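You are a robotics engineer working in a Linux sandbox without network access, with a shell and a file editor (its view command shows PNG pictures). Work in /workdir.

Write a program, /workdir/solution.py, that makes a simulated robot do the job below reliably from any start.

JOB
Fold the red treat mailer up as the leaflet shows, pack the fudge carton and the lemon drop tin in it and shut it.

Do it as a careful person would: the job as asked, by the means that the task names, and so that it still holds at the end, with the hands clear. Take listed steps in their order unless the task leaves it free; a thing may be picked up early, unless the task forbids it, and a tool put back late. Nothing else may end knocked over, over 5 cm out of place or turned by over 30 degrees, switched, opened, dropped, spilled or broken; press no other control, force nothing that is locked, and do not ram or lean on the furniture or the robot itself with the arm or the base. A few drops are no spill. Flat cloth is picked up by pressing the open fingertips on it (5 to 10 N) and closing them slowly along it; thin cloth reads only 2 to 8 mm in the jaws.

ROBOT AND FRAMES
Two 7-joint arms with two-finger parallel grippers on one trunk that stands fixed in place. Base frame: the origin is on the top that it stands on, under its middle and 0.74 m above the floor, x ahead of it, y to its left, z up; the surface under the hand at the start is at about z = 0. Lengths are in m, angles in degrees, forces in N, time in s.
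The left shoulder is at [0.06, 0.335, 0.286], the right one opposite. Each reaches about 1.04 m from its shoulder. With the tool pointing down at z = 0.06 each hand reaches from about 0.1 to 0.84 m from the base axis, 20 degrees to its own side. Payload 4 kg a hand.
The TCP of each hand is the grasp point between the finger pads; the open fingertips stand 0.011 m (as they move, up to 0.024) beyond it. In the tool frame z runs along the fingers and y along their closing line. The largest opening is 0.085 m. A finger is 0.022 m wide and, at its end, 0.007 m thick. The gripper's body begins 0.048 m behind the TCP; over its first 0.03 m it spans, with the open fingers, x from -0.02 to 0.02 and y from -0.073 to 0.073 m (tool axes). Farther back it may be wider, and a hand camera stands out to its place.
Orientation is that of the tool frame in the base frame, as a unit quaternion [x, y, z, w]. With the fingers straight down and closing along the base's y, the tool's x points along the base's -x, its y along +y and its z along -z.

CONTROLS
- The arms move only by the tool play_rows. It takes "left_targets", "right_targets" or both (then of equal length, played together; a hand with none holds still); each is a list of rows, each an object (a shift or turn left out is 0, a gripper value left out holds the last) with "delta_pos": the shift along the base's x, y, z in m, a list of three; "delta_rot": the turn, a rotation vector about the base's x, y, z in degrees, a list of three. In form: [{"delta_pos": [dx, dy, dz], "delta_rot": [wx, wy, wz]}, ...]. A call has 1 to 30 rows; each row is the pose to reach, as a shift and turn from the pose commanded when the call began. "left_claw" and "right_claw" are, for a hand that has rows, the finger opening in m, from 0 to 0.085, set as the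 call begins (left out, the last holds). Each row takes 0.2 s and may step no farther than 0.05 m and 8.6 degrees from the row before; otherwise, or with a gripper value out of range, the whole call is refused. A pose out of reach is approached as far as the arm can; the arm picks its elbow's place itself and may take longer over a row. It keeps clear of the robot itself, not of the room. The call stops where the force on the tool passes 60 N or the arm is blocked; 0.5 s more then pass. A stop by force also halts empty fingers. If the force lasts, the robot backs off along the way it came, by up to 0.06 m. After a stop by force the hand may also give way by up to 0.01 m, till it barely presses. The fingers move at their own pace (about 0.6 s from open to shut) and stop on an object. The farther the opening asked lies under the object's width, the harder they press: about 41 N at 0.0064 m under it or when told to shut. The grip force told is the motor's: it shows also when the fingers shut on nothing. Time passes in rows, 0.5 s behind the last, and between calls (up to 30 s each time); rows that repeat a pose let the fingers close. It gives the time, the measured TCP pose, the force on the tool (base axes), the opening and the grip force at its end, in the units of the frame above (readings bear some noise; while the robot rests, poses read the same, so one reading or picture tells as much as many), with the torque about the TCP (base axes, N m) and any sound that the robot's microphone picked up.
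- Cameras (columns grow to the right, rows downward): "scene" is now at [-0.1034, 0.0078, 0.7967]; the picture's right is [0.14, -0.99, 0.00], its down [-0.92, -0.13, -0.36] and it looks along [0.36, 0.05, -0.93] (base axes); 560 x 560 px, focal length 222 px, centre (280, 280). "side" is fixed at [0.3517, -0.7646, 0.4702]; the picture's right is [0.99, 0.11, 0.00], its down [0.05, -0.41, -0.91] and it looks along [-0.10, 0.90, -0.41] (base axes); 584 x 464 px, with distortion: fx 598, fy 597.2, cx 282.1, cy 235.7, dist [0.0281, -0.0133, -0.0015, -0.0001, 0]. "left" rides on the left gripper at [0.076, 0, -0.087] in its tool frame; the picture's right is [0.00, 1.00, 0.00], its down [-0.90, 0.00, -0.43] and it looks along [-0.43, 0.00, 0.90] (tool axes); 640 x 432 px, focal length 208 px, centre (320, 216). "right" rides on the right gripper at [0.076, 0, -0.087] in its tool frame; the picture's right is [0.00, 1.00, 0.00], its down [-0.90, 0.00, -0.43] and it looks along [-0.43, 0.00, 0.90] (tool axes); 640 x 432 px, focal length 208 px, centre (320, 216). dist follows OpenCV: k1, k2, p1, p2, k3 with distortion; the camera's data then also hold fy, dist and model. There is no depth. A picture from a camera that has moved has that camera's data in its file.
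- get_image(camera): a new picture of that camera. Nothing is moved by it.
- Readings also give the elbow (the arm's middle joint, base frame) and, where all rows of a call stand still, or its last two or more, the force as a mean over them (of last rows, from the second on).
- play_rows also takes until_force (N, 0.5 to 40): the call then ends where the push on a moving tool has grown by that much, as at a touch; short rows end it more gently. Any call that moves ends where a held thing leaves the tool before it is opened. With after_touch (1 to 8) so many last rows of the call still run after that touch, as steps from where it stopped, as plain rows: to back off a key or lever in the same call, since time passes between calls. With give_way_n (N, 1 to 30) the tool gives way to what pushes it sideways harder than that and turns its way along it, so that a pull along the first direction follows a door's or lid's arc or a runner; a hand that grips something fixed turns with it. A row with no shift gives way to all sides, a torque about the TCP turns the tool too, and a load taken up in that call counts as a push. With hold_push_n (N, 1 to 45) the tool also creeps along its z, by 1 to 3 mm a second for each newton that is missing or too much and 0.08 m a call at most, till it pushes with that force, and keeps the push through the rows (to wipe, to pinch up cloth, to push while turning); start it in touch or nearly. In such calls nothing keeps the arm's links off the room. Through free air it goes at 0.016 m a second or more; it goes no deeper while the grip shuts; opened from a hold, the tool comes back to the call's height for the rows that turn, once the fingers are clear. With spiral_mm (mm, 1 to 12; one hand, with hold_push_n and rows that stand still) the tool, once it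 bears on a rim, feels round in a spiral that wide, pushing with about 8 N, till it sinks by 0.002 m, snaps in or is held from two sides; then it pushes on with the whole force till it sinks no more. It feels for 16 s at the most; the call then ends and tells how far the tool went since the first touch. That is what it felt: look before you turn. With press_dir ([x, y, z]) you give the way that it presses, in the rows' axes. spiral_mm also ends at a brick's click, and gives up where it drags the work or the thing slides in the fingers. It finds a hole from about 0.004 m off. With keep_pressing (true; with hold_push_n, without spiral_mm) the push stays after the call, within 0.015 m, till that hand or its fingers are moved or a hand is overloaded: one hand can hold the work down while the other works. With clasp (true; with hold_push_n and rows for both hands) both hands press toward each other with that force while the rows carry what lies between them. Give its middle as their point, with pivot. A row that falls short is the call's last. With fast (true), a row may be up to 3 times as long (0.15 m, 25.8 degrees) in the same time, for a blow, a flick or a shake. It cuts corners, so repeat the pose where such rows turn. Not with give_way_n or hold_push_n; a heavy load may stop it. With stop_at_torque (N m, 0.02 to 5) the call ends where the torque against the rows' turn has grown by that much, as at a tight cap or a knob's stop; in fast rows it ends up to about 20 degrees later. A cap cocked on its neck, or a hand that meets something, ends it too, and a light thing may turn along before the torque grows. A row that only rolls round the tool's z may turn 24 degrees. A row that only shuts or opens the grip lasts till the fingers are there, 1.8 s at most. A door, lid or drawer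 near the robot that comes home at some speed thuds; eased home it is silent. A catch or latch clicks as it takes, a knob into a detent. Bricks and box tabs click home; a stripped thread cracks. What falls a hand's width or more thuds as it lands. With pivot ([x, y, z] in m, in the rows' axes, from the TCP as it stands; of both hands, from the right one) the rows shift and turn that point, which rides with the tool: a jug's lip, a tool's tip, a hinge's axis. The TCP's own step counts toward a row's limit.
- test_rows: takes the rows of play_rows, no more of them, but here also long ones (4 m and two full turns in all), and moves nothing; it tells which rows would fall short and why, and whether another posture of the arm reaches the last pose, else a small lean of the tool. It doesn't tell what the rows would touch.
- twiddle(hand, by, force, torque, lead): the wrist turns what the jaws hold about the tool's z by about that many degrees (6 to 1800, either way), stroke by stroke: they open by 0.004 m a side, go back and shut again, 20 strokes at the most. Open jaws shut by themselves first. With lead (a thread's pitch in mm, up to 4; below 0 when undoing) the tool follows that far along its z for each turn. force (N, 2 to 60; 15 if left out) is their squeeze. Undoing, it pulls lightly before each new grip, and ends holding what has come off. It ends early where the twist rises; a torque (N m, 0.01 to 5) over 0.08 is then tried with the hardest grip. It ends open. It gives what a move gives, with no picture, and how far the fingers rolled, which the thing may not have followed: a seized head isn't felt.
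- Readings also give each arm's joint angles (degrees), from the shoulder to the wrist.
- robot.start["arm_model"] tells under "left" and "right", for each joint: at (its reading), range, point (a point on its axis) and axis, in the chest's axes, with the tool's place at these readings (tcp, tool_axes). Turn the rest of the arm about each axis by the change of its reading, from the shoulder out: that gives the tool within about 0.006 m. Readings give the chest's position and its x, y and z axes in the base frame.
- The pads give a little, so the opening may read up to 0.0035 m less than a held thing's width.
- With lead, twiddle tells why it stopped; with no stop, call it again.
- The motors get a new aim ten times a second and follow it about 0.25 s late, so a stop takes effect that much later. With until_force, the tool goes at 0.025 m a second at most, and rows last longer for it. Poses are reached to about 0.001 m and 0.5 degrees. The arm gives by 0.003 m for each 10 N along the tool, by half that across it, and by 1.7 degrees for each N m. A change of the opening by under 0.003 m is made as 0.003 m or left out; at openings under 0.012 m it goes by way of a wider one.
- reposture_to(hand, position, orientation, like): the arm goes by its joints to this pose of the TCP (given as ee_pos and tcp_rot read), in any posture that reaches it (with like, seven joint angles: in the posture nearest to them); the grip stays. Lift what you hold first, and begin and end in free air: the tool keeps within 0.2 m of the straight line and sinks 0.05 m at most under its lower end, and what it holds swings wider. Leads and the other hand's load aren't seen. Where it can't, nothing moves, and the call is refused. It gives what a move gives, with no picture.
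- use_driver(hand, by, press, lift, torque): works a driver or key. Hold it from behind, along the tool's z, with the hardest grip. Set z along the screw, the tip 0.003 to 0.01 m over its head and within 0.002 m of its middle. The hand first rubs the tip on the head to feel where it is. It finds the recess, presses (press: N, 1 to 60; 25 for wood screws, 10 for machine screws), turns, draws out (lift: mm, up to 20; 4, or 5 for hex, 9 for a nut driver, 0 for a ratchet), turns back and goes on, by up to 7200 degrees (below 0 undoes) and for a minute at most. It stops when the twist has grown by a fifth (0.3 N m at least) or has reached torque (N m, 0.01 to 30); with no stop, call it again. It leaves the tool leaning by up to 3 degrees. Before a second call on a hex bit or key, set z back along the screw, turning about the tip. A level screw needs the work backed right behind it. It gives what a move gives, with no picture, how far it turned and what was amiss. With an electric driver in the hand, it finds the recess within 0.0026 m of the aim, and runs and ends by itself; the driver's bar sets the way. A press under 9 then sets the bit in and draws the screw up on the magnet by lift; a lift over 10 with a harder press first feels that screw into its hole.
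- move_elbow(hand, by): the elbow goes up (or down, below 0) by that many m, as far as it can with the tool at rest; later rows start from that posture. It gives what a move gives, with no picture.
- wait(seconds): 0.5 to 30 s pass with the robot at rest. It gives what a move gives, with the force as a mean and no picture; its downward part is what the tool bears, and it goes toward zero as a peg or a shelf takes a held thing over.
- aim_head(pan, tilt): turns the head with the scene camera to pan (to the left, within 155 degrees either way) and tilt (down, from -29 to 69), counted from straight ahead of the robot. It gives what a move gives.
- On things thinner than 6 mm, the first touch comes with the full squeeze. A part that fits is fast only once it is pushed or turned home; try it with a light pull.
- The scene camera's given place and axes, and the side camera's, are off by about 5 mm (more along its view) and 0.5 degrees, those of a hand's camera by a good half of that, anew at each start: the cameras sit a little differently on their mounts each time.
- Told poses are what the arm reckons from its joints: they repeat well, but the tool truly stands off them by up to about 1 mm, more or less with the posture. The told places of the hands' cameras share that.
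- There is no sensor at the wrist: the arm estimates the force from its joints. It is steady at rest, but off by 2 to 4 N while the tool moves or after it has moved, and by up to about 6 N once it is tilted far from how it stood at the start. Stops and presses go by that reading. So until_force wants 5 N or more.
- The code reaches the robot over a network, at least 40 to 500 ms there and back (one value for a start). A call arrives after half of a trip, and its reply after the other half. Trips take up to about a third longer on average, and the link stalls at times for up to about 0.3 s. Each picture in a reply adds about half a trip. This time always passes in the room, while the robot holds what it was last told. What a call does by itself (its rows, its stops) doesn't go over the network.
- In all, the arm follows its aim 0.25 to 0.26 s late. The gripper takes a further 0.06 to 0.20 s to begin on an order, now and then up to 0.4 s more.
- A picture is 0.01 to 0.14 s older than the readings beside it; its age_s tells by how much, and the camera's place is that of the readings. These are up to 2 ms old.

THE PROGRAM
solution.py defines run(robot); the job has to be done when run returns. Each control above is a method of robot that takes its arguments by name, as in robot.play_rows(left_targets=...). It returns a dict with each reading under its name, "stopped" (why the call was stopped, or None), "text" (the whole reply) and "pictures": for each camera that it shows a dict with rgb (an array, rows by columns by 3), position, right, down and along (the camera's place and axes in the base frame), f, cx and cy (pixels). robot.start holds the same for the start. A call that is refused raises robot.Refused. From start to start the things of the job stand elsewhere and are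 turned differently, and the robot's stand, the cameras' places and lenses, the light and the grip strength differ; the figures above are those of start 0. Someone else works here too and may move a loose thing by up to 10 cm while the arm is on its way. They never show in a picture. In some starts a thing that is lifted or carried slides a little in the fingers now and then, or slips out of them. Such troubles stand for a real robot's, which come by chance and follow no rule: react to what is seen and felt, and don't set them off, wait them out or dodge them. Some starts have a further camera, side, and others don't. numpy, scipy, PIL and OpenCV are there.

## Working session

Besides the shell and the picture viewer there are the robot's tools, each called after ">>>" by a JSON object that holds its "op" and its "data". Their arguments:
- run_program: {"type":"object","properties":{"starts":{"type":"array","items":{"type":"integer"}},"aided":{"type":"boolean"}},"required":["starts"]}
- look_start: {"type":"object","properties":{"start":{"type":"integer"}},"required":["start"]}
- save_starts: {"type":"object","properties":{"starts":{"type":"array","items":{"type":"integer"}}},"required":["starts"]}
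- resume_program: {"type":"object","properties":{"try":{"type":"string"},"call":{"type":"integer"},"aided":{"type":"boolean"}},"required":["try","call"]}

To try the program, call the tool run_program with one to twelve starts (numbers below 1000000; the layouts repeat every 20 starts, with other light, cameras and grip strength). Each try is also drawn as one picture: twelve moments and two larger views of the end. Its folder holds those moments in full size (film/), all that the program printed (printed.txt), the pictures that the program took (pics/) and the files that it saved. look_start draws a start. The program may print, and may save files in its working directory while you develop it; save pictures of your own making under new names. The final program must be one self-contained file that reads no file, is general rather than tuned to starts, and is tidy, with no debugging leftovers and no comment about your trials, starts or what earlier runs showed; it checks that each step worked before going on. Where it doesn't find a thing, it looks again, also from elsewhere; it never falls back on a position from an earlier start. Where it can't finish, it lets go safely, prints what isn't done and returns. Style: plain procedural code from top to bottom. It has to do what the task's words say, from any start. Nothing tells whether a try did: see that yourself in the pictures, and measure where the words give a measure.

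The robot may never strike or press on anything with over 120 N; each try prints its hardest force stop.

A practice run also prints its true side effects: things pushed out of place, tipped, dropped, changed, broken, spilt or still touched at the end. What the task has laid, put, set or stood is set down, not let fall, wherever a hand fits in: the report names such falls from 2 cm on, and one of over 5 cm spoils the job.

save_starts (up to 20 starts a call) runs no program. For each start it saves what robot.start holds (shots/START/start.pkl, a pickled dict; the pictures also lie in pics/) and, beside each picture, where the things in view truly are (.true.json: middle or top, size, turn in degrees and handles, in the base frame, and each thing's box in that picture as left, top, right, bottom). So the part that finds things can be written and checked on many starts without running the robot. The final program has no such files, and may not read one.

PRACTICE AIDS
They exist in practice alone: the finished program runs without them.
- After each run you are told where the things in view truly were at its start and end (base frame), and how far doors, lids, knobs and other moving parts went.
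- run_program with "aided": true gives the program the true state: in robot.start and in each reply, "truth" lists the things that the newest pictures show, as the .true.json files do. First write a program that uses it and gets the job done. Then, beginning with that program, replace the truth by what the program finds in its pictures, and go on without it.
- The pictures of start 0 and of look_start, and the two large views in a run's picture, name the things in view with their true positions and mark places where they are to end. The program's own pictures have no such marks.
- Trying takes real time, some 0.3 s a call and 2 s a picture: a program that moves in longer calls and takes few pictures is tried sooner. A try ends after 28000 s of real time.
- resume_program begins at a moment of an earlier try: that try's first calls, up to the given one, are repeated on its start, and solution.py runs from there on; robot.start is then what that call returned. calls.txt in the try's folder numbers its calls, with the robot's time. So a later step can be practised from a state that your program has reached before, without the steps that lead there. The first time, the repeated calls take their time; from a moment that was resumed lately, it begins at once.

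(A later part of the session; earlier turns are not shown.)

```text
truly, at the end (base frame, m): red treat mailer middle [0.395, -0.013, 0.002], turned -179.0 degrees; fudge carton middle [0.422, -0.028, 0.012], turned 0.0 degrees; red treat mailer inside top [0.395, -0.017, 0.003], turned -179.0 degrees; lemon drop tin middle [0.346, -0.014, 0.012], turned -63.0 degrees; red treat mailer right wall top middle [0.305, -0.014, 0.06], turned to 90.7 degrees (shut 90.0, open 0.0); red treat mailer back wall middle [0.395, -0.064, 0.031], turned to 91.2 degrees (shut 90.0, open 0.0); red treat mailer lid middle [0.395, -0.013, 0.057], turned to 91.5 degrees (shut 90.0, open 0.0); red treat mailer right back ear middle [0.305, -0.042, 0.029], turned to 89.4 degrees (shut 90.0, open 0.0); red treat mailer front wall middle [0.394, 0.039, 0.03], turned to 89.2 degrees (shut 90.0, open 0.0); red treat mailer right lid wing middle [0.313, -0.015, 0.036], turned to 90.7 degrees (shut 90.0, open 0.0); red treat mailer tuck flap middle [0.394, 0.036, 0.029], turned to 88.1 degrees (shut 90.0, open 0.0); red treat mailer right inner wall middle [0.308, -0.014, 0.031], turned to 88.6 degrees (shut 90.0, open 0.0); red treat mailer right front ear middle [0.304, 0.016, 0.029], turned to 89.4 degrees (shut 90.0, open 0.0); red treat mailer right outer wall middle [0.301, -0.014, 0.031], turned to 89.5 degrees (shut 90.0, open 0.0); red treat mailer left wall top middle [0.485, -0.012, 0.059], turned to 92.4 degrees (shut 90.0, open 0.0); red treat mailer left back ear middle [0.485, -0.04, 0.029], turned to 89.5 degrees (shut 90.0, open 0.0)
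truly, parts that move: red treat mailer back wall turns from 90 (shut) to 0 (open) degrees: -0 at the start, -0 to 140.3 on the way, 91.2 at the end; red treat mailer left back ear turns from 90 (shut) to 0 (open) degrees: 0 at the start, -8.6 to 147.8 on the way, 89.5 at the end; red treat mailer front wall turns from 90 (shut) to 0 (open) degrees: 0 at the start, 0 to 145.6 on the way, 89.2 at the end; red treat mailer left outer wall turns from 90 (shut) to 0 (open) degrees: -0 at the start, -0 to 90.5 on the way, 89.5 at the end; red treat mailer lid turns from 90 (shut) to 0 (open) degrees: -0 at the start, -18 to 91.5 on the way, 91.5 at the end; red treat mailer right back ear turns from 90 (shut) to 0 (open) degrees: 0 at the start, -8.6 to 146.7 on the way, 89.4 at the end; red treat mailer right outer wall turns from 90 (shut) to 0 (open) degrees: -0 at the start, -0.2 to 90.5 on the way, 89.5 at the end; red treat mailer left wall top turns from 90 (shut) to 0 (open) degrees: -0 at the start, -0 to 98.8 on the way, 92.4 at the end
The mailer is folded, packed and shut.

start 1325: the program ran to its end; ended at 706 s after 389 calls; force stops 0; side effects: none; picture: runs/099_start1325/film.png
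truly, at the start (base frame, m): red treat mailer middle [0.249, 0.139, 0.002], turned -96.0 degrees; fudge carton middle [0.251, -0.114, 0.009], turned -162.0 degrees; red treat mailer inside top [0.253, 0.138, 0.003], turned -96.0 degrees; lemon drop tin middle [0.362, -0.204, 0.009], turned 10.0 degrees; red treat mailer left lid wing middle [0.418, 0.225, 0.002], turned to 0.0 degrees (shut 90.0, open 0.0); mailer leaflet middle [0.699, 0.212, 0.133], turned -91.0 degrees; red treat mailer tuck flap middle [0.482, 0.115, 0.002], turned to -0.0 degrees (shut 90.0, open 0.0); red treat mailer lid middle [0.407, 0.123, 0.002], turned to -0.0 degrees (shut 90.0, open 0.0); red treat mailer left back ear middle [0.339, 0.243, 0.002], turned to 0.0 degrees (shut 90.0, open 0.0); red treat mailer back wall middle [0.329, 0.131, 0.002], turned to -0.0 degrees (shut 90.0, open 0.0); red treat mailer left outer wall middle [0.261, 0.261, 0.002], turned to -0.0 degrees (shut 90.0, open 0.0); red treat mailer left wall top middle [0.264, 0.293, 0.002], turned to -0.0 degrees (shut 90.0, open 0.0); red treat mailer left inner wall middle [0.268, 0.324, 0.002], turned to -0.0 degrees (shut 90.0, open 0.0); red treat mailer right lid wing middle [0.397, 0.02, 0.002], turned to 0.0 degrees (shut 90.0, open 0.0); red treat mailer right back ear middle [0.316, 0.019, 0.002], turned to 0.0 degrees (shut 90.0, open 0.0); red treat mailer left front ear middle [0.182, 0.259, 0.002], turned to -0.0 degrees (shut 90.0, open 0.0)
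truly, at the end (base frame, m): red treat mailer middle [0.396, -0.016, 0.002], turned -180.0 degrees; fudge carton middle [0.422, -0.031, 0.012], turned 180.0 degrees; red treat mailer inside top [0.396, -0.02, 0.003], turned -180.0 degrees; lemon drop tin middle [0.342, -0.015, 0.012], turned -10.0 degrees; red treat mailer right wall top middle [0.306, -0.016, 0.059], turned to 92.1 degrees (shut 90.0, open 0.0); red treat mailer back wall middle [0.396, -0.067, 0.031], turned to 91.2 degrees (shut 90.0, open 0.0); red treat mailer lid middle [0.396, -0.016, 0.057], turned to 91.5 degrees (shut 90.0, open 0.0); red treat mailer right back ear middle [0.306, -0.045, 0.029], turned to 89.4 degrees (shut 90.0, open 0.0); red treat mailer right lid wing middle [0.313, -0.017, 0.036], turned to 88.9 degrees (shut 90.0, open 0.0); red treat mailer front wall middle [0.395, 0.036, 0.03], turned to 89.2 degrees (shut 90.0, open 0.0); red treat mailer tuck flap middle [0.395, 0.033, 0.029], turned to 88.1 degrees (shut 90.0, open 0.0); red treat mailer right inner wall middle [0.309, -0.016, 0.031], turned to 87.2 degrees (shut 90.0, open 0.0); red treat mailer right outer wall middle [0.302, -0.016, 0.031], turned to 89.5 degrees (shut 90.0, open 0.0); red treat mailer right front ear middle [0.305, 0.013, 0.029], turned to 89.4 degrees (shut 90.0, open 0.0); red treat mailer left wall top middle [0.486, -0.015, 0.059], turned to 92.4 degrees (shut 90.0, open 0.0); red treat mailer left back ear middle [0.486, -0.044, 0.029], turned to 89.5 degrees (shut 90.0, open 0.0)
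truly, parts that move: red treat mailer left lid wing turns from 90 (shut) to 0 (open) degrees: 0 at the start, 0 to 157 on the way, 88.9 at the end; red treat mailer tuck flap turns from 90 (shut) to 0 (open) degrees: -0 at the start, -0.7 to 116.4 on the way, 88.1 at the end; red treat mailer lid turns from 90 (shut) to 0 (open) degrees: -0 at the start, -19 to 91.5 on the way, 91.5 at the end; red treat mailer left back ear turns from 90 (shut) to 0 (open) degrees: 0 at the start, -6.8 to 146.4 on the way, 89.5 at the end; red treat mailer back wall turns from 90 (shut) to 0 (open) degrees: -0 at the start, -0 to 139.4 on the way, 91.2 at the end; red treat mailer left outer wall turns from 90 (shut) to 0 (open) degrees: -0 at the start, -0 to 90.5 on the way, 89.5 at the end; red treat mailer left wall top turns from 90 (shut) to 0 (open) degrees: -0 at the start, -0 to 98.6 on the way, 92.4 at the end; red treat mailer left inner wall turns from 90 (shut) to 0 (open) degrees: -0 at the start, -0 to 109.9 on the way, 86.9 at the end
The mailer is folded, packed and shut.
```

View /workdir/runs/099_start1110/film.png

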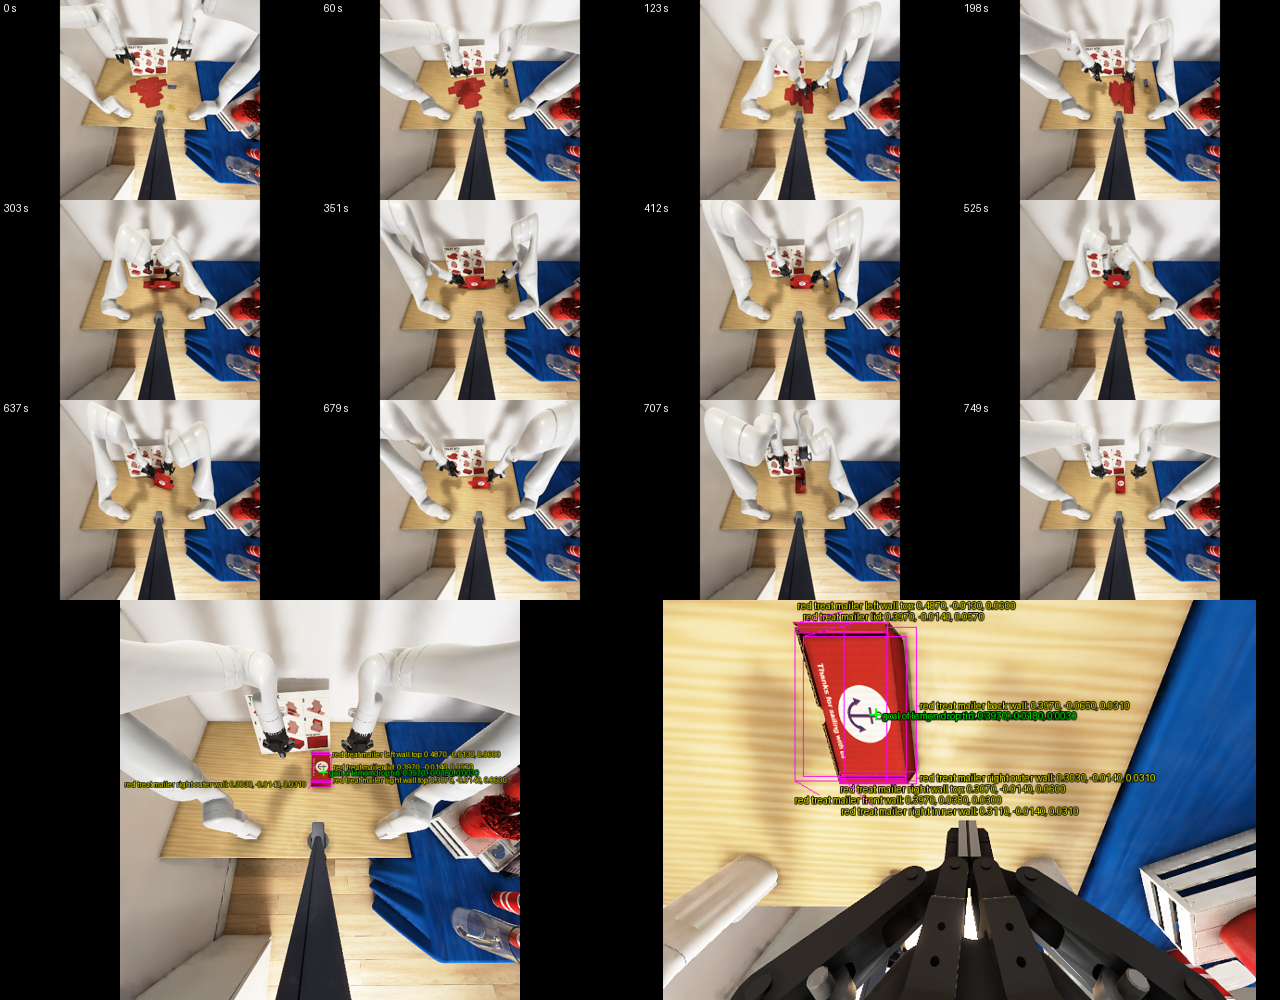

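```bash
cd /workdir && sed -n 420,800p solution.py
```

```text
            change = -np.linalg.solve(weighted @ slopes + np.eye(len(values)),
                                      weighted @ miss + (values - start) / spread)
        values = values + change * spread
    shares = [np.sum(np.abs(miss) < 1.2) / max(trace[3], 25) for miss, trace in zip(misses(values), traced)]
    return values[:3], {**folds, **dict(zip(loose, values[3:]))}, np.array(shares)


# ---------------------------------------------------------------- finding the things

TABLE_MIDDLE, TABLE_REACH = np.array([340.0, 0.0, 0.0]), (310, 500)
TURNS = {"mailer": range(0, 360, 6), "carton": range(0, 180, 9), "tin": (0,)}
WIDTHS = {"carton": 42.0, "tin": 51.0}


def lookout(hand, turn=0.0):
    """A pose from which the hand's camera overlooks the work."""
    side = 1 if hand == "left" else -1
    return np.array([365.0 - 35.0 * unit(turn)[0], side * 150.0, 250.0, -side * turn, 0.0, 0.0])


def holds_card(hand):
    return 1 < opening(hand) < 12 and state["reading"][hand + "_grasp_force"] > 5


def survey():
    """Find the flat blank, and from several views of it how the cameras really sit on their mounts."""
    state["reading"] = state["robot"].aim_head(pan=0, tilt=68)
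    for hand in HANDS:
        set_elbow(hand, 275, lookout(hand, 180))
    views = look(*HANDS)
    for turn in (0, 150, 0):
        fly({hand: [lookout(hand, turn)] for hand in HANDS}, jaws=dict.fromkeys(HANDS, 85))
        views = look("scene", *HANDS) + views[:2]
        guess, _ = search("mailer", views[:3], TABLE_MIDDLE, TABLE_REACH, TURNS["mailer"], {})
        state["box"], _, shares = fit("mailer", views, guess, {}, calibrate=True)
        if np.sort(shares)[1] > 0.65 and turn == 0:
            return views[0]
        views = views[1:]
    raise GiveUp("the flat mailer is not to be seen")


def apart(pose, other):
    """How far two poses of the mailer differ, a turn counting by what it moves the mailer's ends."""
    return np.hypot(*(pose - other)[:2]) + 2 * abs(wrap(pose[2] - other[2]))


def locate(*loose):
    """Measure the mailer's pose and the folds named; gives how far it lies from where it was thought to be."""
    expected, folds = state["box"], state["folds"]
    for attempt in range(3):
        views = look("scene", *HANDS)
        turns = TURNS["mailer"] if attempt else range(-36, 37, 6)
        found, _ = search("mailer", views[:1], expected, (130, 130), turns, folds)
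        pose, bent, shares = max((fit("mailer", views, start, folds, loose) for start in (expected, found)),
                                 key=lambda result: result[2].sum() + result[2][0])
        if shares.max() > 0.5 or shares.sum() > 0.9:
            pose[2] = expected[2] + wrap(pose[2] - expected[2])
            state.update(box=pose, folds=bent)
            return apart(pose, expected)
        fly({hand: [raised(state["pose"][hand], 0 if holds_card(hand) else 70)] for hand in HANDS})
    raise GiveUp("the mailer is not to be seen")


def measure_fold(name, views=None, angles=range(0, 100, 5)):
    """Note and give the angle of a fold at which the mailer's silhouette takes in the most red and the least else."""
    shapes = [sheets("mailer", state["box"], {**state["folds"], name: angle}) for angle in angles]
    scores = np.zeros(len(shapes))
    for view in views or look("scene", *HANDS):
        size = np.linalg.norm(view["place"] - np.r_[state["box"][:2], 0]) / view["f"]
        red = ((colour_map("mailer", view) >= 1) - 0.5) * size ** 2
        scores += [np.sum(red * silhouette(red.shape, [project(view, face) for face in faces(view, shape)]))
                   for shape in shapes]
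    state["folds"][name] = angles[scores.argmax()]
    return state["folds"][name]


def check_fold(name):
    """Measure a fold from the head, and once more if the mailer turns out to have slid under the holding hand."""
    views = look("scene")
    measure_fold(name, views)
    found, _ = search("mailer", views, state["box"], (130, 130), range(-36, 37, 6), state["folds"])
    if apart(found, state["box"]) > 10:
        locate(name)
        measure_fold(name, look("scene"))
    return state["folds"][name]


def find_items(names, hands=HANDS):
    """From above, note where the items lie; the hands look from elsewhere if one of them is not to be seen."""
    for turn, out in ((0, 1.0), (-70, 1.6), (80, 1.2)):
        fly({hand: over(hand, lookout(hand, turn) * (1, out, 1, 1, 1, 1), 250) for hand in hands})
        views = look("scene", *HANDS)
        found = {name: search(name, views, TABLE_MIDDLE, TABLE_REACH, TURNS[name], {}) for name in names}
        state["items"].update({name: place for name, (place, score) in found.items() if score > 0.45})
        names = [name for name, (place, score) in found.items() if score <= 0.45]
        if not names:
            return
    raise GiveUp("the %s is not to be seen" % names[0])


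def item_near(view, name, around, reach=115):
    """An item's exact place in a hand's view, or None if it is not there."""
    place, score = search(name, [view], around, (reach, reach), TURNS[name.split()[-1]], {})
    if name == "tin" and score < 0.3:
        # A glare can wash the tin's colour out, but not the ring on its lid.
        exact, _, shares = max((fit("ring", [view], start, {}) for start in (place, around)),
                               key=lambda result: result[2][0])
        return exact if shares[0] > 0.55 else None
    exact, _, shares = fit("ring" if name == "tin" else name, [view], place, {})
    return None if score < 0.3 else exact if shares[0] > 0.35 else place


def seen_from_box(place):
    """A place on the table in the mailer's frame."""
    return np.r_[turned((place - state["box"])[:2], -state["box"][2]), place[2] - state["box"][2]]


def hemmed_in(name):
    """Whether an item lies so near the standing box that a hand cannot get at it."""
    return bool(state["folds"]) and (np.abs(seen_from_box(state["items"][name])[:2]) < (170, 130)).all()


def bare_share(view, side):
    """How much of the table beside the work, on that side of the robot, is bare."""
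    def hues(points):
        colours = sample(view["rgb"], project(view, np.c_[points, np.zeros(len(points))])[None])[0] + 1
        return colours[:, 1:] / colours[:, :1]
    table = np.median(hues(state["box"][:2] + turned(245 * CIRCLE + (0, 39), state["box"][2])), axis=0)
    lane = hues(np.array([(x, side * y) for x in range(300, 490, 10) for y in range(270, 360, 10)], float))
    return np.mean((np.abs(lane - table).max(1) < 0.15)[lane[:, 0] > 0.45].tolist() + [True])


def choose_side(view):
    """The side of the robot where the items will wait, and how far to shift the work away from anything near."""
    for side in (1, -1):
        if bare_share(view, -side) < 0.4:
            return side, np.array([30.0, 60.0 * side, 0.0])
    return 1 if sum(place[1] for place in state["items"].values()) > 100 else -1, np.zeros(3)


# ---------------------------------------------------------------- picking up the items

def item_pose(hand, name, place, turn, pitch, roll=0.0):
    """Jaws astride an item on the table, the hand leaning toward its camera side and across that."""
    level = 3 + 11 * unit(pitch)[1] + 28 * abs(unit(roll)[1])
    return at(hand, (0, 0, level), turn, turned((pitch, roll), turn), WIDTHS[name], frame=(*place[:2], 0))


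def reach_for(hand, name, place):
    """The hand's turn, pitch and roll at an item: it leans away from its shoulder as far as the arm needs."""
    bearing = np.degrees(np.arctan2(*(place[:2] - SHOULDERS[hand][:2])[::-1]))
    along = bearing / 2 + wrap(2 * place[2] - bearing) / 2
    turns = [bearing] if name == "tin" else [along, along - 180 * np.sign(along - bearing)]

    def room(grip):
        pose = item_pose(hand, name, place, *grip)
        wrist = pose[:3] + orientation(pose).apply([0, 0, -310])
        return min(np.linalg.norm(wrist - SHOULDERS[hand]) - 272, wrist[0] - 60, 0)
    return max(((turn, pitch, 0.8 * max(pitch - 30, 0) * unit(bearing - turn)[1])
                for turn in turns for pitch in range(0, 43, 3)), key=room)


def pick(hand, name):
    """Grip an item where the hand's own camera sees it; gives the hand's pitch, or None if the box is in the way."""
    for attempt in range(6):
        if hemmed_in(name):
            return None
        place = state["items"][name]
        turn, pitch, roll = reach_for(hand, name, place)
        hover = raised(item_pose(hand, name, place, turn, pitch, roll), 50)
        fly({hand: over(hand, hover, 120)}, jaws={hand: 80})
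        seen = item_near(*look(hand), name, place)
        if seen is None:
            find_items([name], [hand])
            continue
        state["items"][name], spin = seen, wrap(2 * (seen[2] - turn)) / 2 * (name == "carton")
        if np.linalg.norm(seen[:2] - place[:2]) > 20 or abs(spin) > 20:
            continue
        pose = item_pose(hand, name, seen, turn + spin, pitch, roll)
        pose[3] = hover[3] + spin
        fly({hand: [raised(pose, 20)]}, 100.0)
        if go(hand, [pose], 25.0, until_force=15):
            set_jaws(hand, 0, 0.6)
            if 12 < opening(hand) < WIDTHS[name] + 5:
                return pitch
            set_jaws(hand, 80)
    raise GiveUp("the %s does not come into the fingers" % name)


def carry(hand, way, speed=200.0, **options):
    """Take what the hand holds along waypoints; False if it has slipped out."""
    done = play({hand: in_rows(state["pose"][hand], way, speed)}, {}, carrying=True, **options)
    held = "left the tool" not in (state["reading"]["stopped"] or "") and opening(hand) > 12
    if held and not done and not options:
        raise Stopped("the %s hand was stopped: %s" % (hand, state["reading"]["stopped"]))
    return held


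def set_down(hand, name, way, pose):
    """Carry the held item along a way, lower it to a pose until it touches, and let go; False if it slipped out."""
    held = carry(hand, way + [raised(pose, 12)]) and carry(hand, [raised(pose, -4)], 20.0, until_force=9)
    here = state["pose"][hand]
    state["items"][name] = (here[:3] + orientation(here).apply([0, 0, 14])) * (1, 1, 0) + (0, 0, here[3])
    go(hand, [raised(here, 2)], 20.0, jaws=WIDTHS[name] + 6, pause=0.4)
    return held


def parking_spot(name, lane):
    """A spot in the lane that is clear of the other item and of the blank."""
    other = state["items"]["tin" if name == "carton" else "carton"][:2]
    blank = np.vstack([points[:, :2] for points, _ in sheets("mailer", state["box"], {})])
    places = (440, 465, 335, 310) if name == "carton" else (335, 310, 440, 465, 280, 490)
    spots = [np.array([x, lane + np.sign(lane) * out, 0]) for out in (0, 40) for x in places]
    return max(spots, key=lambda spot: min(np.linalg.norm(spot[:2] - other) - 92,
                                           np.linalg.norm(spot[:2] - blank, axis=1).min() - 55, 0))


def park_items(side):
    """Set the items aside, out of the way of the folding and near the hand that will pack them."""
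    hand, lane = hand_at(side), side * 320.0 + 0.7 * state["shift"][1]
    for attempt in range(10):
        astray = [name for name, (x, y, _) in state["items"].items() if side * (y - lane) < -20 or not 265 < x < 505]
        if not astray:
            return
        name = astray[0]
        if side * state["items"][name][1] < 50:
            fly({hand_at(-side): [np.array([370.0, state["items"][name][1] - 210 * side, 330.0, 0.0, 0.0, 0.0])]})
        pitch, spot = pick(hand, name), parking_spot(name, lane)
        pose = item_pose(hand, name, spot, reach_for(hand, name, spot)[0], pitch)
        up, across, _ = over(hand, pose, pose[2] + 28)
        set_down(hand, name, [up, up + (across - up) * (0.4, 0.4, 0, 0, 0, 0), across], pose)
        find_items(WIDTHS)
    raise GiveUp("the items cannot be set aside")

# ---------------------------------------------------------------- bringing the flat blank into place

WALLS_POSE = np.array([285.0, -105.0, 0.0])     # lid to the left: front and back wall face the two arms
SIDES_POSE = np.array([415.0, 0.0, 90.0])       # lid toward the robot: each arm faces one end
TURNING_SPOT = np.array([280.0, 0.0])           # the blank can make a full turn about here
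ROBOT_FEET = np.array([[0.0, 0.0], [55.0, 0.0], [60.0, 330.0], [60.0, -330.0]])
# Pairs of inside corners of the blank's outline: a fingertip in each, and it cannot get away.
CAGES = [np.array(pair) for side in (1.0, -1.0) for pair in (
    [(137 * side, 53), (-137 * side, -53)], [(82 * side, 202), (-137 * side, -53)])]


def room_for(hand, poses):
    """Least margin to the robot's feet, the elbow's fold and the wrist's stops, up to the first pose without any."""
    margins = []
    for pose in poses:
        parts = pose[:3] + orientation(pose).apply([(0, 0, -60), (0, 55, -60), (0, -55, -60), (85, 0, -100),
                                                    (-25, 0, -100), (0, 0, -310)])
        margin = min(np.linalg.norm(parts[:5, None, :2] - ROBOT_FEET, axis=2).min() - 72,
                     np.linalg.norm(parts[5] - SHOULDERS[hand]) - 258, 150 - abs(pose[3] - TURN_FROM[hand] - 180))
        if margin < 0:
            break
        margins.append(margin)
    return np.array(margins)


def blank_way(start):
    """Poses of the blank on its way: clear of the robot's feet, round, and on to where the walls are folded."""
    start = np.r_[start[:2], wrap(start[2])]
    turning = np.linspace(start[2], 0, int(abs(start[2]) / 6) + 2) if abs(start[2]) > 12 else []
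    outline = np.vstack([panel[1] for panel in PANELS.values()])
    knots = [np.r_[TURNING_SPOT - (turned(outline, yaw).min(0) + turned(outline, yaw).max(0)) / 2, yaw] + state["shift"]
             for yaw in turning]
    knots = [start, *knots, WALLS_POSE + state["shift"]]
    if knots[1][0] > start[0] + 10:
        knots.insert(1, np.r_[knots[1][0], start[1:]])
    way = [start]
    for a, b in zip(knots, knots[1:]):
        count = int(max(np.linalg.norm(b[:2] - a[:2]) / 22, abs(b[2] - a[2]) / 6)) + 1
        way += [a + (b - a) * (i + 1) / count for i in range(count)]
    return way


def nook_pose(hand, grip, box, gap=0.0, z=0.0):
    """Shut fingers leaning into an inside corner of the blank, 'gap' clear of both its edges."""
    corner, quarter, lean = grip
    out = np.sign(corner)
    nose = -np.round([out @ unit(quarter), out @ unit(quarter - 90)]) * (11, 7)
    pose = at(hand, (*(corner + out * (gap + 0.5)), z), quarter, -out * lean, nose=nose, frame=box)
    pose[3] = quarter + box[2]
    return pose


def best_cage(way):
    """The pair of corners, and the hands' turns in them, that takes the blank farthest along its way."""
    options = []
    for pair in CAGES + [pair[::-1] for pair in CAGES]:
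        across = np.degrees(np.arctan2(*(pair[0] - pair[1])[::-1]))
        usable = way[:np.argmin([abs(wrap(box[2] + across - 90)) < 82 for box in way] + [False])]
        if len(usable) < 2:
            continue
        best = {}
        for hand, corner in zip(HANDS, pair):
            scores = []
            first = int(round((TURN_FROM[hand] - way[0][2]) / 90)) * 90
            for quarter in range(first, first + 361, 90):
                # Leaning far along the jaws' line, the fingers' backs would rest on the card.
                for lean, cost in (((9, 9), 0), ((20, 1), 100), ((1, 10), 100)):
                    grip = corner, quarter, lean[::-1] if quarter % 180 else lean
                    margins = room_for(hand, (nook_pose(hand, grip, box) for box in usable))
                    scores.append((len(margins), np.minimum(margins, 60).sum() / max(len(margins), 1) - cost, grip))
            best[hand] = max(scores, key=lambda score: score[:2])
        options.append((min(best[hand][0] for hand in HANDS), sum(best[hand][1] for hand in HANDS),
                        {hand: best[hand][2] for hand in HANDS}))
    reach, _, grips = max(options, key=lambda option: option[:2], default=(0, 0, None))
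    if reach < 2:
        raise GiveUp("the hands cannot get at the blank's corners")
    return way[:reach], grips


def shove_blank():
    """Cage the blank between two fingertips on the table and take it as far along its way as they can."""
    way, grips = best_cage(blank_way(state["box"]))

    def both(box, gap, z):
        return {hand: nook_pose(hand, grips[hand], box, gap, z) for hand in HANDS}
    fly({hand: over(hand, pose, 90) for hand, pose in both(way[0], 10, 15).items()}, jaws=dict.fromkeys(HANDS, 0))
    if locate() > 7:
        return
    steps = [both(way[0], 10, z) for z in (7, 1, -1.2)] + [both(way[0], gap, -1.2) for gap in (6, 2, 1)]
    steps += [both(box, 1, -1.2) for box in way[1:]] + [both(way[-1], gap, -1.2) for gap in (1, 0.5, 0.5, 4, 6)]
    steps += [both(way[-1], 6, z) for z in (10, 50)]
    together({hand: [step[hand] for step in steps] for hand in HANDS})
    state["box"] = way[-1]
    fly({hand: [pose] for hand, pose in both(way[-1], 6, 70).items()})


def place_blank():
    """Shove the blank until it lies where its walls can be folded."""
    for attempt in range(8):
        locate()
        off = state["box"] - WALLS_POSE - state["shift"]
        if np.hypot(*off[:2]) < 12 and abs(wrap(off[2])) < 4:
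            state["box"][2] = wrap(state["box"][2])
            for hand in HANDS:
                set_elbow(hand, 275, lookout(hand))
            return
        shove_blank()
    raise GiveUp("the blank does not come to its place")


# ---------------------------------------------------------------- the front and back wall

def flap_pose(hand, hinge, out, corner, lean):
    """Shut fingers behind a flap, their leading corner at (outward, up) from the flap's hinge."""
    return at(hand, np.r_[hinge + corner[0] * unit(out), corner[1]], out, lean * unit(out), nose=(-11, 0))


def hold_pose(hand, spot, turn, lean):
    """Fingertips on the flat card, wide open so that they rest on their stops, the hand leaning to its camera side."""
    return at(hand, (*spot, CARD), turn, lean * unit(turn), jaws=85, nose=(11, 0))


def hold_down(hand, pose, newtons=34.0):
    """Pin the blank to the table; fingertips that have curled in under the load are lifted and set down anew."""
    for attempt in range(3):
        press(hand, pose, newtons)
        if measured(hand)[2] > pose[2] - 7:
            return
        fly({hand: [raised(pose, 15)]}, 60.0)
    raise GiveUp("the %s hand cannot hold the blank down" % hand)


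def behind_flap(hand, hinge, out, length, angle, lean):
    """Pose in which the fingers bear a flap at this angle, reaching a little past its free edge."""
    edge = length * unit(angle) + CARD / 2 * unit(angle - 90) + (0, CARD / 2)
    return flap_pose(hand, hinge, out, edge - 11 * unit(max(angle, 90 - lean)), lean)


def peel(hand, hinge, out, length):
    """Lift a flat flap by friction: a steady push on its cut edge while the fingertips rise along its arc."""
    inward = np.r_[-unit(out + state["box"][2]), 0.0]

    def pose(outward, up, lean=0.0):
        return flap_pose(hand, hinge, out, (outward, up), lean)

    def lift(push, level, lean):
        fly({hand: [raised(state["pose"][hand], 2), pose(length + 12, 26), pose(length + 10, 6)]}, 120.0)
```

```bash
cd /workdir && ls runs/099_start1110 && head -30 runs/099_start1110/calls.txt | cut -c1-220; for d in runs/099_*; do echo $d $(grep -ci "thud" $d/calls.txt) $(grep -ci "left the tool" $d/calls.txt) $(cat $d/printed.txt); done
```

```text
calls.txt
film
film.png
pics
printed.txt
solution.py
1 1.2 s aim_head
2 6.2 s reposture_to
3 9.4 s reposture_to
4 9.6 s get_image
5 10.0 s get_image
6 15.3 s play_rows
7 15.5 s get_image
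8 15.9 s get_image
9 16.3 s get_image
10 18.6 s play_rows
11 18.9 s get_image
12 19.3 s get_image
13 19.7 s get_image
14 23.7 s play_rows
15 24.0 s get_image
16 25.3 s play_rows
17 26.8 s play_rows
18 28.8 s play_rows
19 32.8 s play_rows
20 34.6 s play_rows
21 36.4 s play_rows
22 39.6 s play_rows
23 39.8 s get_image
24 40.2 s get_image
25 40.6 s get_image
26 44.8 s play_rows
27 45.0 s get_image
28 46.3 s play_rows
29 47.9 s play_rows
30 49.8 s play_rows
runs/099_start1110 0 0 The mailer is folded, packed and shut.
runs/099_start1131 0 0 The mailer is folded, packed and shut.
runs/099_start1152 0 0 The mailer is folded, packed and shut.
runs/099_start1174 0 0 The mailer is folded, packed and shut.
runs/099_start1195 0 0 The mailer is folded, packed and shut.
runs/099_start1216 0 0 The mailer is folded, packed and shut.
runs/099_start1237 0 0 The mailer is folded, packed and shut.
runs/099_start1259 0 0 The mailer is folded, packed and shut.
runs/099_start1262 0 0 The mailer is folded, packed and shut.
runs/099_start1288 0 0 The mailer is folded, packed and shut.
runs/099_start1313 0 0 The mailer is folded, packed and shut.
runs/099_start1325 0 0 The mailer is folded, packed and shut.
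```

```bash
cd /workdir && sed -n 800,1150p solution.py
```

```text
        fly({hand: [raised(state["pose"][hand], 2), pose(length + 12, 26), pose(length + 10, 6)]}, 120.0)
        go(hand, [pose(length + 8, level)], 30.0)
        arc = [pose(length * unit(angle)[0] - 1, level + length * unit(angle)[1], lean * angle / 30)
               for angle in (0,) * 9 + (1, 3, 7, 12, 18, 24, 30)]
        together({hand: arc}, hold_push_n=push, press_dir=inward.tolist())
        state["pose"][hand] = measured(hand)
        return -force(hand) @ inward > push / 2

    for push in (14, 16, 18):
        if lift(push, -0.3, 0):
            break
    # The crease now keeps the flap ajar: take its edge again, higher up on the fingers.
    lift(9, 0.5, 22)


def raise_flap(name, hand, hinge, out, length, to, pause):
    """Bend a flap up to an angle and hold it there for the crease to set; gives the angle at which it then stays."""
    way = [behind_flap(hand, hinge, out, length, angle, 25) for angle in np.linspace(45, to, int(to / 10))]
    try:
        if state["folds"].get(name, 0) < 20 or measure_fold(name) < 20:
            peel(hand, hinge, out, length)
        else:
            fly({hand: [flap_pose(hand, hinge, out, (length + 12, 8), 20)]}, 120.0)
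        go(hand, way, 50.0, pause=pause)
        away = way[-2:3:-2] + [flap_pose(hand, hinge, out, (48, 66), 15)]
    except Stopped:
        # A stop also takes the holding hand's push off: pushing on would only slide the blank.
        away = [flap_pose(hand, hinge, out, (length + 12, 26), 0)]
    fly({hand: away}, 120.0)
    return check_fold(name)


def out_of_place():
    """Whether the blank lies too far from where both arms can get at its walls."""
    return apart(state["box"], WALLS_POSE + state["shift"]) > 28


def fold_front_wall():
    hinge = np.array([50.0, -51.4])
    for attempt in range(6):
        fly({"left": over("left", raised(hold_pose("left", (25, 10), 90, 25), 20), 60),
             "right": over("right", flap_pose("right", hinge, -90, (70, 20), 0), 110)},
            jaws={"left": 85, "right": 0})
        moved = locate()
        if out_of_place():
            place_blank()
        elif moved < 8:
            hold_down("left", hold_pose("left", (25, 10), 90, 25))
            if raise_flap("front", "right", hinge, -90, 58, 151, 12.0) >= 75:
                state["folds"].update({"front": 87, "front ear+": -13, "front ear-": -13})
                return
    raise GiveUp("the front wall does not stay up")


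def pull_into_place():
    """Slide the blank back to its place by its standing front wall."""
    fly({"right": over("right", np.array([380.0, -330.0 + state["shift"][1], 260.0, -45.0, 0.0, 0.0]), 200)})
    hold_front_wall(1)
    slide_box(1, WALLS_POSE)
    let_front_wall_go(1)


def raise_tuck():
    """Bend the tuck flap up, so that it can serve as a handle."""
    hinge = np.array([45.0, 209.1])
    for attempt in range(6):
        fly({"left": [raised(state["pose"]["left"], 60), flap_pose("left", hinge, 90, (64, 70), 0),
                      flap_pose("left", hinge, 90, (64, 20), 0)]}, jaws={"left": 0})
        fly({"right": over("right", raised(hold_pose("right", (20, 165), -90, 30), 20), 110)}, jaws={"right": 85})
        locate()
        if not out_of_place():
            hold_down("right", hold_pose("right", (20, 165), -90, 30))
            if raise_flap("tuck", "left", hinge, 90, 52, 105, 0.4) >= 40 and not out_of_place():
                return
        if out_of_place():
            pull_into_place()
    raise GiveUp("the tuck flap does not come up")


def drawing_pose(angle):
    """The left hand on the tuck flap, with back wall and lid in line at this angle to the table."""
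    crease = np.array([51.4, CARD / 2]) + np.interp(angle, [0, 30], [157.7, 157.0]) * unit(angle)
    tilt = np.interp(angle, [0, 45, 96], [90, 92, 98])
    y, z = crease + 18.5 * unit(tilt)
    return at("left", (-30, y, z), 0, (0, 90 - tilt))


def draw_back_wall():
    """By the tuck flap, draw lid and back wall upright and let them back; gives whether they then stay ajar."""
    hold = hold_pose("right", (36, 5), -90, 30)
    fly({"right": over("right", raised(hold, 150), 160)})
    set_elbow("right", 300)
    fly({"right": [raised(hold, 20)]})
    hold_down("right", hold)
    fly({"left": [at("left", (-30, 222, 66), 0, jaws=0), at("left", (-30, 222, 20), 0)]}, jaws={"left": 85})
    go("left", [at("left", (-30, 209.1, 20), 0)], 40.0, jaws=0, pause=0.8)
    if not holds_card("left"):
        set_jaws("left", 85)
        return False
    go("left", [drawing_pose(angle) for angle in np.linspace(0, 96, 15)], 110.0, pause=2.0)
    go("left", [drawing_pose(angle) for angle in np.linspace(90, 46, 7)], 120.0)

    # Left to itself the blank would now tip over, so the right hand takes up its next hold first.
    hold = hold_pose("right", (184, 0), -25, 12)
    fly({"right": over("right", raised(hold, 12), 110)})
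    hold_down("right", hold, 40)
    go("left", [drawing_pose(36)], 80.0)
    set_jaws("left", 85)
    fly({"left": [raised(state["pose"]["left"], 60), at("left", (65, 250, 200), 90, (0, 20))]})
    state["folds"].update(tuck=30)
    measure_fold("back", look("scene"), range(0, 55, 5))
    locate("back")
    return state["folds"]["back"] > 24


def fold_back_wall():
    """Push the wall on from behind, far past upright, so that it springs back to nearly upright."""
    for attempt in range(3):
        raise_tuck()
        if draw_back_wall():
            break
    else:
        raise GiveUp("the back wall does not come up")
    hinge = np.array([76.0, 51.4])
    for attempt in range(3):
        fly({"left": [flap_pose("left", hinge, 90, (190, 90), 40), flap_pose("left", hinge, 90, (125, 30), 54)]},
            jaws={"left": 0})
        way = [behind_flap("left", hinge, 90, 58, angle, np.interp(angle, [80, 137], [54, 35]))
               for angle in np.linspace(45, 144, 12)]
        go("left", way, 70.0, pause=10.0)
        fly({"left": way[-3:3:-2] + [flap_pose("left", hinge, 90, (95, 70), 45)]}, 120.0)
        state["folds"].update(back=80)
        if check_fold("back") >= 60:
            return
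        locate("back")
    raise GiveUp("the back wall does not stay up")


# ---------------------------------------------------------------- holding and sliding the box

# Grips on the lid: the fingertips' way out from its middle and up from its crease, the hand's outward lean,
# and how far the jaws open.
CORNER = (72.0, 68.0, 36.0, 70.0)
TOP = (55.0, 80.0, 25.0, 85.0)


def outside(side, y, z, lean, x=175.0):
    """That end's hand beside its end of the box."""
    return at(hand_at(side), (x * side, y, z), 90 - 90 * side, (lean * side, 0))


def wall_grip(side, y=-51.4, z=30.0):
    return outside(side, y, z, 15, 55.0)


def hold_front_wall(side):
    hand = hand_at(side)
    for attempt in range(3):
        fly({hand: over(hand, wall_grip(side, -57, 70), 125)}, jaws={hand: 45})
        go(hand, [wall_grip(side, -54)], 100.0)
        go(hand, [wall_grip(side)], 30.0, jaws=0, pause=0.6)
        if holds_card(hand):
            return
        let_front_wall_go(side)
        locate()
    raise GiveUp("the front wall does not come into the fingers")


def let_front_wall_go(side):
    set_jaws(hand_at(side), 30)
    fly({hand_at(side): [wall_grip(side, z=85), wall_grip(side, -60, 125)]})


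def lid_grip(side, grip, wall, lid, back=0.0, down=0.0):
    """That end's hand on the lid, with back wall and lid standing at these angles to the table."""
    hand, (x, y, yaw), (out, up, lean, _) = hand_at(side), state["box"], grip
    tip = np.r_[side * (out + back * unit(lean)[1]),
                (51.4, CARD / 2 - down) + 58 * unit(wall) + (up + back * unit(lean)[0]) * unit(lid)]
    upright = at(hand, tip, 90 - 90 * side, (lean * side, 0))
    rot = Rotation.from_rotvec(np.r_[unit(yaw), 0.0] * (lid - 90), degrees=True) * orientation(upright)
    tip = np.r_[turned(tip[:2] + (0, max(wall - lid, 0) / 12), yaw) + (x, y), tip[2]]
    return pose_from(tip - rot.apply([0, 0, tip_length(CARD)]), rot, upright[3])


def hold_lid(side, wall, lid, grip=CORNER):
    """Take the lid, meeting it halfway if it sags, and hold it at these angles."""
    hand = hand_at(side)
    for attempt in range(3):
        pose, folds = lid_grip(side, grip, wall, lid), state["folds"]
        sag = (lid_grip(side, grip, folds["back"], folds["back"] + folds.get("lid", 0)) - pose) * (0.5, 0.5, 0, 0, 0, 0)
        fly({hand: [outside(side, 10, 180, 30, 165), lid_grip(side, grip, wall, lid, 75) + sag]}, jaws={hand: grip[3]})
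        go(hand, [pose + sag, pose], 100.0)
        set_jaws(hand, 0, 0.6)
        state["grips"][side] = grip, wall, lid, 0.0, 0.0
        if holds_card(hand) and opening(hand) < 5:
            folds.update(back=wall, lid=lid - wall)
            return
        let_lid_go(side)
        locate("back", "lid")
    raise GiveUp("the lid does not come into the fingers")


def move_lid(side, wall, lid, down=0.0):
    """Bring back wall and held lid to these angles; going down with them presses the box onto the table."""
    hand, before = hand_at(side), state["grips"][side]
    state["grips"][side] = after = before[0], wall, lid, 0.0, down
    go(hand, [state["pose"][hand] + lid_grip(side, *after) - lid_grip(side, *before)], 45.0)
    state["folds"].update(back=wall, lid=lid - wall)


def let_lid_go(side):
    hand, (grip, wall, lid) = hand_at(side), state["grips"][side][:3]
    set_jaws(hand, 40 if grip == CORNER else 85)
    away = [outside(side, 10, 180, 25, 180)] if grip == CORNER else []
    fly({hand: [lid_grip(side, grip, wall, lid, 75)] + away})


def slide_box(side, *goals):
    """That end's hand slides the box along to another pose by what it holds of it."""
    hand, way = hand_at(side), []
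    grip, knots = state["pose"][hand], [state["box"], *(goal + state["shift"] for goal in goals)]
    for start, goal in zip(knots, knots[1:]):
        for box in np.linspace(start, goal, int(abs(goal[2] - start[2]) / 8) + 2)[1:]:
            spin = box[2] - knots[0][2]
            way.append(np.r_[box[:2] + turned(grip[:2] - knots[0][:2], spin), grip[2], grip[3] + spin,
                             turned(grip[4:], spin)])
    go(hand, way, 120.0)
    state["box"] = knots[-1]
    locate()


def turn_box():
    """Bring the box round, its lid toward the robot, so that each arm faces one end of it."""
    fly({"right": [raised(state["pose"]["right"], 200)], "left": [raised(state["pose"]["left"], 90)]})
    set_elbow("right", 250, np.array([300.0, -300.0 + state["shift"][1], 260.0, -45.0, 0.0, 0.0]))
    farthest_across = -175.0
    fly({"left": over("left", wall_grip(1, max(-60, farthest_across - state["box"][1]), 250), 265)})
    set_elbow("left", 130)
    locate("back")
    hold_front_wall(1)
    slide_box(1, np.array([310.0, -20.0, 70.0]), SIDES_POSE + (0, 30, 0))
    set_elbow("right", 190)


# ---------------------------------------------------------------- the ears

def ear_pose(side, name, angle, clear=0.0):
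    """Shut fingers on the outer face of an ear that is folded by this angle."""
    if name == "front":
        end, hinge, reach, z, lean = -1, 51.4, 36.0, 29.0, (14, 3)
    else:
        # Low down and far out at first, or the unheld back wall would give way instead of its ear.
        end, hinge, reach = 1, 55.0, np.interp(angle, [20, 100, 150], [44, 32, 30])
        z, lean = np.interp(angle, [20, 70], [14, 19]), (46, np.interp(angle, [30, 90], [0, -15]))
    normal = unit(angle - 90)
    x, y = (90.0, -hinge) + reach * unit(angle) + (np.abs(normal) @ (11, 7) + CARD / 2 + clear) * normal
    return at(hand_at(side), (x * side, -y * end, z), 90 - 90 * side, (lean[0] * side, lean[1]))


def fold_ears(side):
    """Sweep each ear at that end round, well past square, so that it springs back to about square."""
    hand, mark, todo = hand_at(side), MARKS[side], ["back", "front"]
    approaches = {"back": (outside(side, 82, 29, 38), ear_pose(side, "back", 0, 18)),
                  "front": (outside(side, -86, 25, 14), ear_pose(side, "front", 0, 26))}
    fly({hand: over(hand, outside(side, -45, 150, 0, 135), 150)}, jaws={hand: 0})
    locate("back")
    for attempt in range(3):
        fly({hand: [outside(side, -20, 70, 25)]})
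        for name in todo:
            fly({hand: approaches[name]})
            go(hand, [ear_pose(side, name, angle) for angle in np.linspace(0, 160, 14)], 70.0, pause=3.0)
            fly({hand: [ear_pose(side, name, 130), ear_pose(side, name, 105), ear_pose(side, name, 80, 8),
                        outside(side, 0, 25, 20)]}, 150.0)
            state["folds"][name + " ear" + mark] = 85
        fly({hand: [outside(side, -20, 100, 15), outside(side, -45, 150, 0, 135)]})
        locate("back")
        views = look("scene", hand)
        todo = [name for name in todo if measure_fold(name + " ear" + mark, views, (-10, 5, 85)) < 85]
        if not todo:
            return
    raise GiveUp("an ear does not stay folded in")


def fold_all_ears():
    fold_ears(-1)
    hold_front_wall(-1)
    let_front_wall_go(1)
    set_elbow("left", 140, outside(1, -60, 170, 15, 170))
    slide_box(-1, SIDES_POSE + (0, -30, 0))
    fold_ears(1)


# ---------------------------------------------------------------- the side walls

def side_pose(side, x, z, lean, aside, jaws=0.0, y=-4.0):
    """Fingers astride a side wall, the gripping face of the outer fingertip at x, z; 'aside' clears the lid."""
    return at(hand_at(side), (x * side, y, z), -90, (lean * side, -aside), jaws=jaws, nose=(0, -side * jaws / 2))


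def tilted(pose, side, angle):
    """A holding pose after the box has been tipped up about the bottom edge of that end."""
    yaw = state["box"][2]
    edge = np.r_[state["box"][:2] + 94.0 * side * unit(yaw), 0.0]
    swing = Rotation.from_rotvec(np.r_[unit(yaw + 90), 0.0] * angle * side, degrees=True)
    return pose_from(edge + swing.apply(pose[:3] - edge), swing * orientation(pose), pose[3])


def get_under_flap(side):
    """One hand tips the box by its lid, so that the other can put its fingers under that side's flap."""
    hand, holder = hand_at(side), hand_at(-side)
    for attempt in range(4):
        move_lid(-side, 77, 84, 3)
        grip = state["pose"][holder]
        fly({hand: over(hand, side_pose(side, 236, 13, 27, 0), 50)}, jaws={hand: 0})
        go(holder, [tilted(grip, -side, angle) for angle in (3, 6, 9)], 40.0)
        tipped = abs(measure_fold("floor", angles=side * np.arange(12))) >= 7
        if tipped:
            go(hand, [side_pose(side, 208, 12, 33, 0)], 60.0)
        go(holder, [tilted(grip, -side, angle) for angle in (6, 3, 1.5, 0.5, 0)], 40.0)
        state["folds"]["floor"] = 0
        # Fingers that met the flap's cut edge are pushed aside by it.
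        if tipped and holds_card(holder) and np.hypot(*(measured(hand) - state["pose"][hand])[:2]) < 3.5:
            return
        fly({hand: [side_pose(side, 240, 13, 27, 0), side_pose(side, 240, 90, 20, 0)]}, 100.0)
        let_lid_go(-side)
        locate("back", "lid")
        hold_lid(-side, 77, 84)
        locate()
    raise GiveUp("the fingers do not get under a side flap")


def curl_side(side):
    """Carry that side's flap up and bend it in over the ears."""
    hand, mark = hand_at(side), MARKS[side]

    def way(*knots):
        return [side_pose(side, *knot) for knot in knots]
    for attempt in range(3):
        get_under_flap(side)
        go(hand, way((197, 37, 33, 0), (184, 57, 32, 0), (160, 80, 32, 3), (125, 94, 32, 10), (90, 96, 28, 16),
                     (62, 89, 20, 20)), 80.0)
        move_lid(-side, 87, 92, 3)
        go(hand, way((48, 72, 8, 22), (45, 54, 0, 22), (48, 42, 0, 22), (54, 31, 0, 22), (60, 26, 0, 22)),
           80.0, pause=4.0)
        fly({hand: way((47, 45, 0, 22), (50, 75, 8, 22), (75, 100, 18, 18), (130, 118, 18, 10))}, 110.0)
        state["folds"].update({"top" + mark: 56, "inner" + mark: 30})
        if measure_fold("outer" + mark) >= 25:
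            locate("outer" + mark)
            return
        state["folds"].update({"top" + mark: 0, "inner" + mark: 0})
        fly({hand: way((236, 110, 27, 0))})
```

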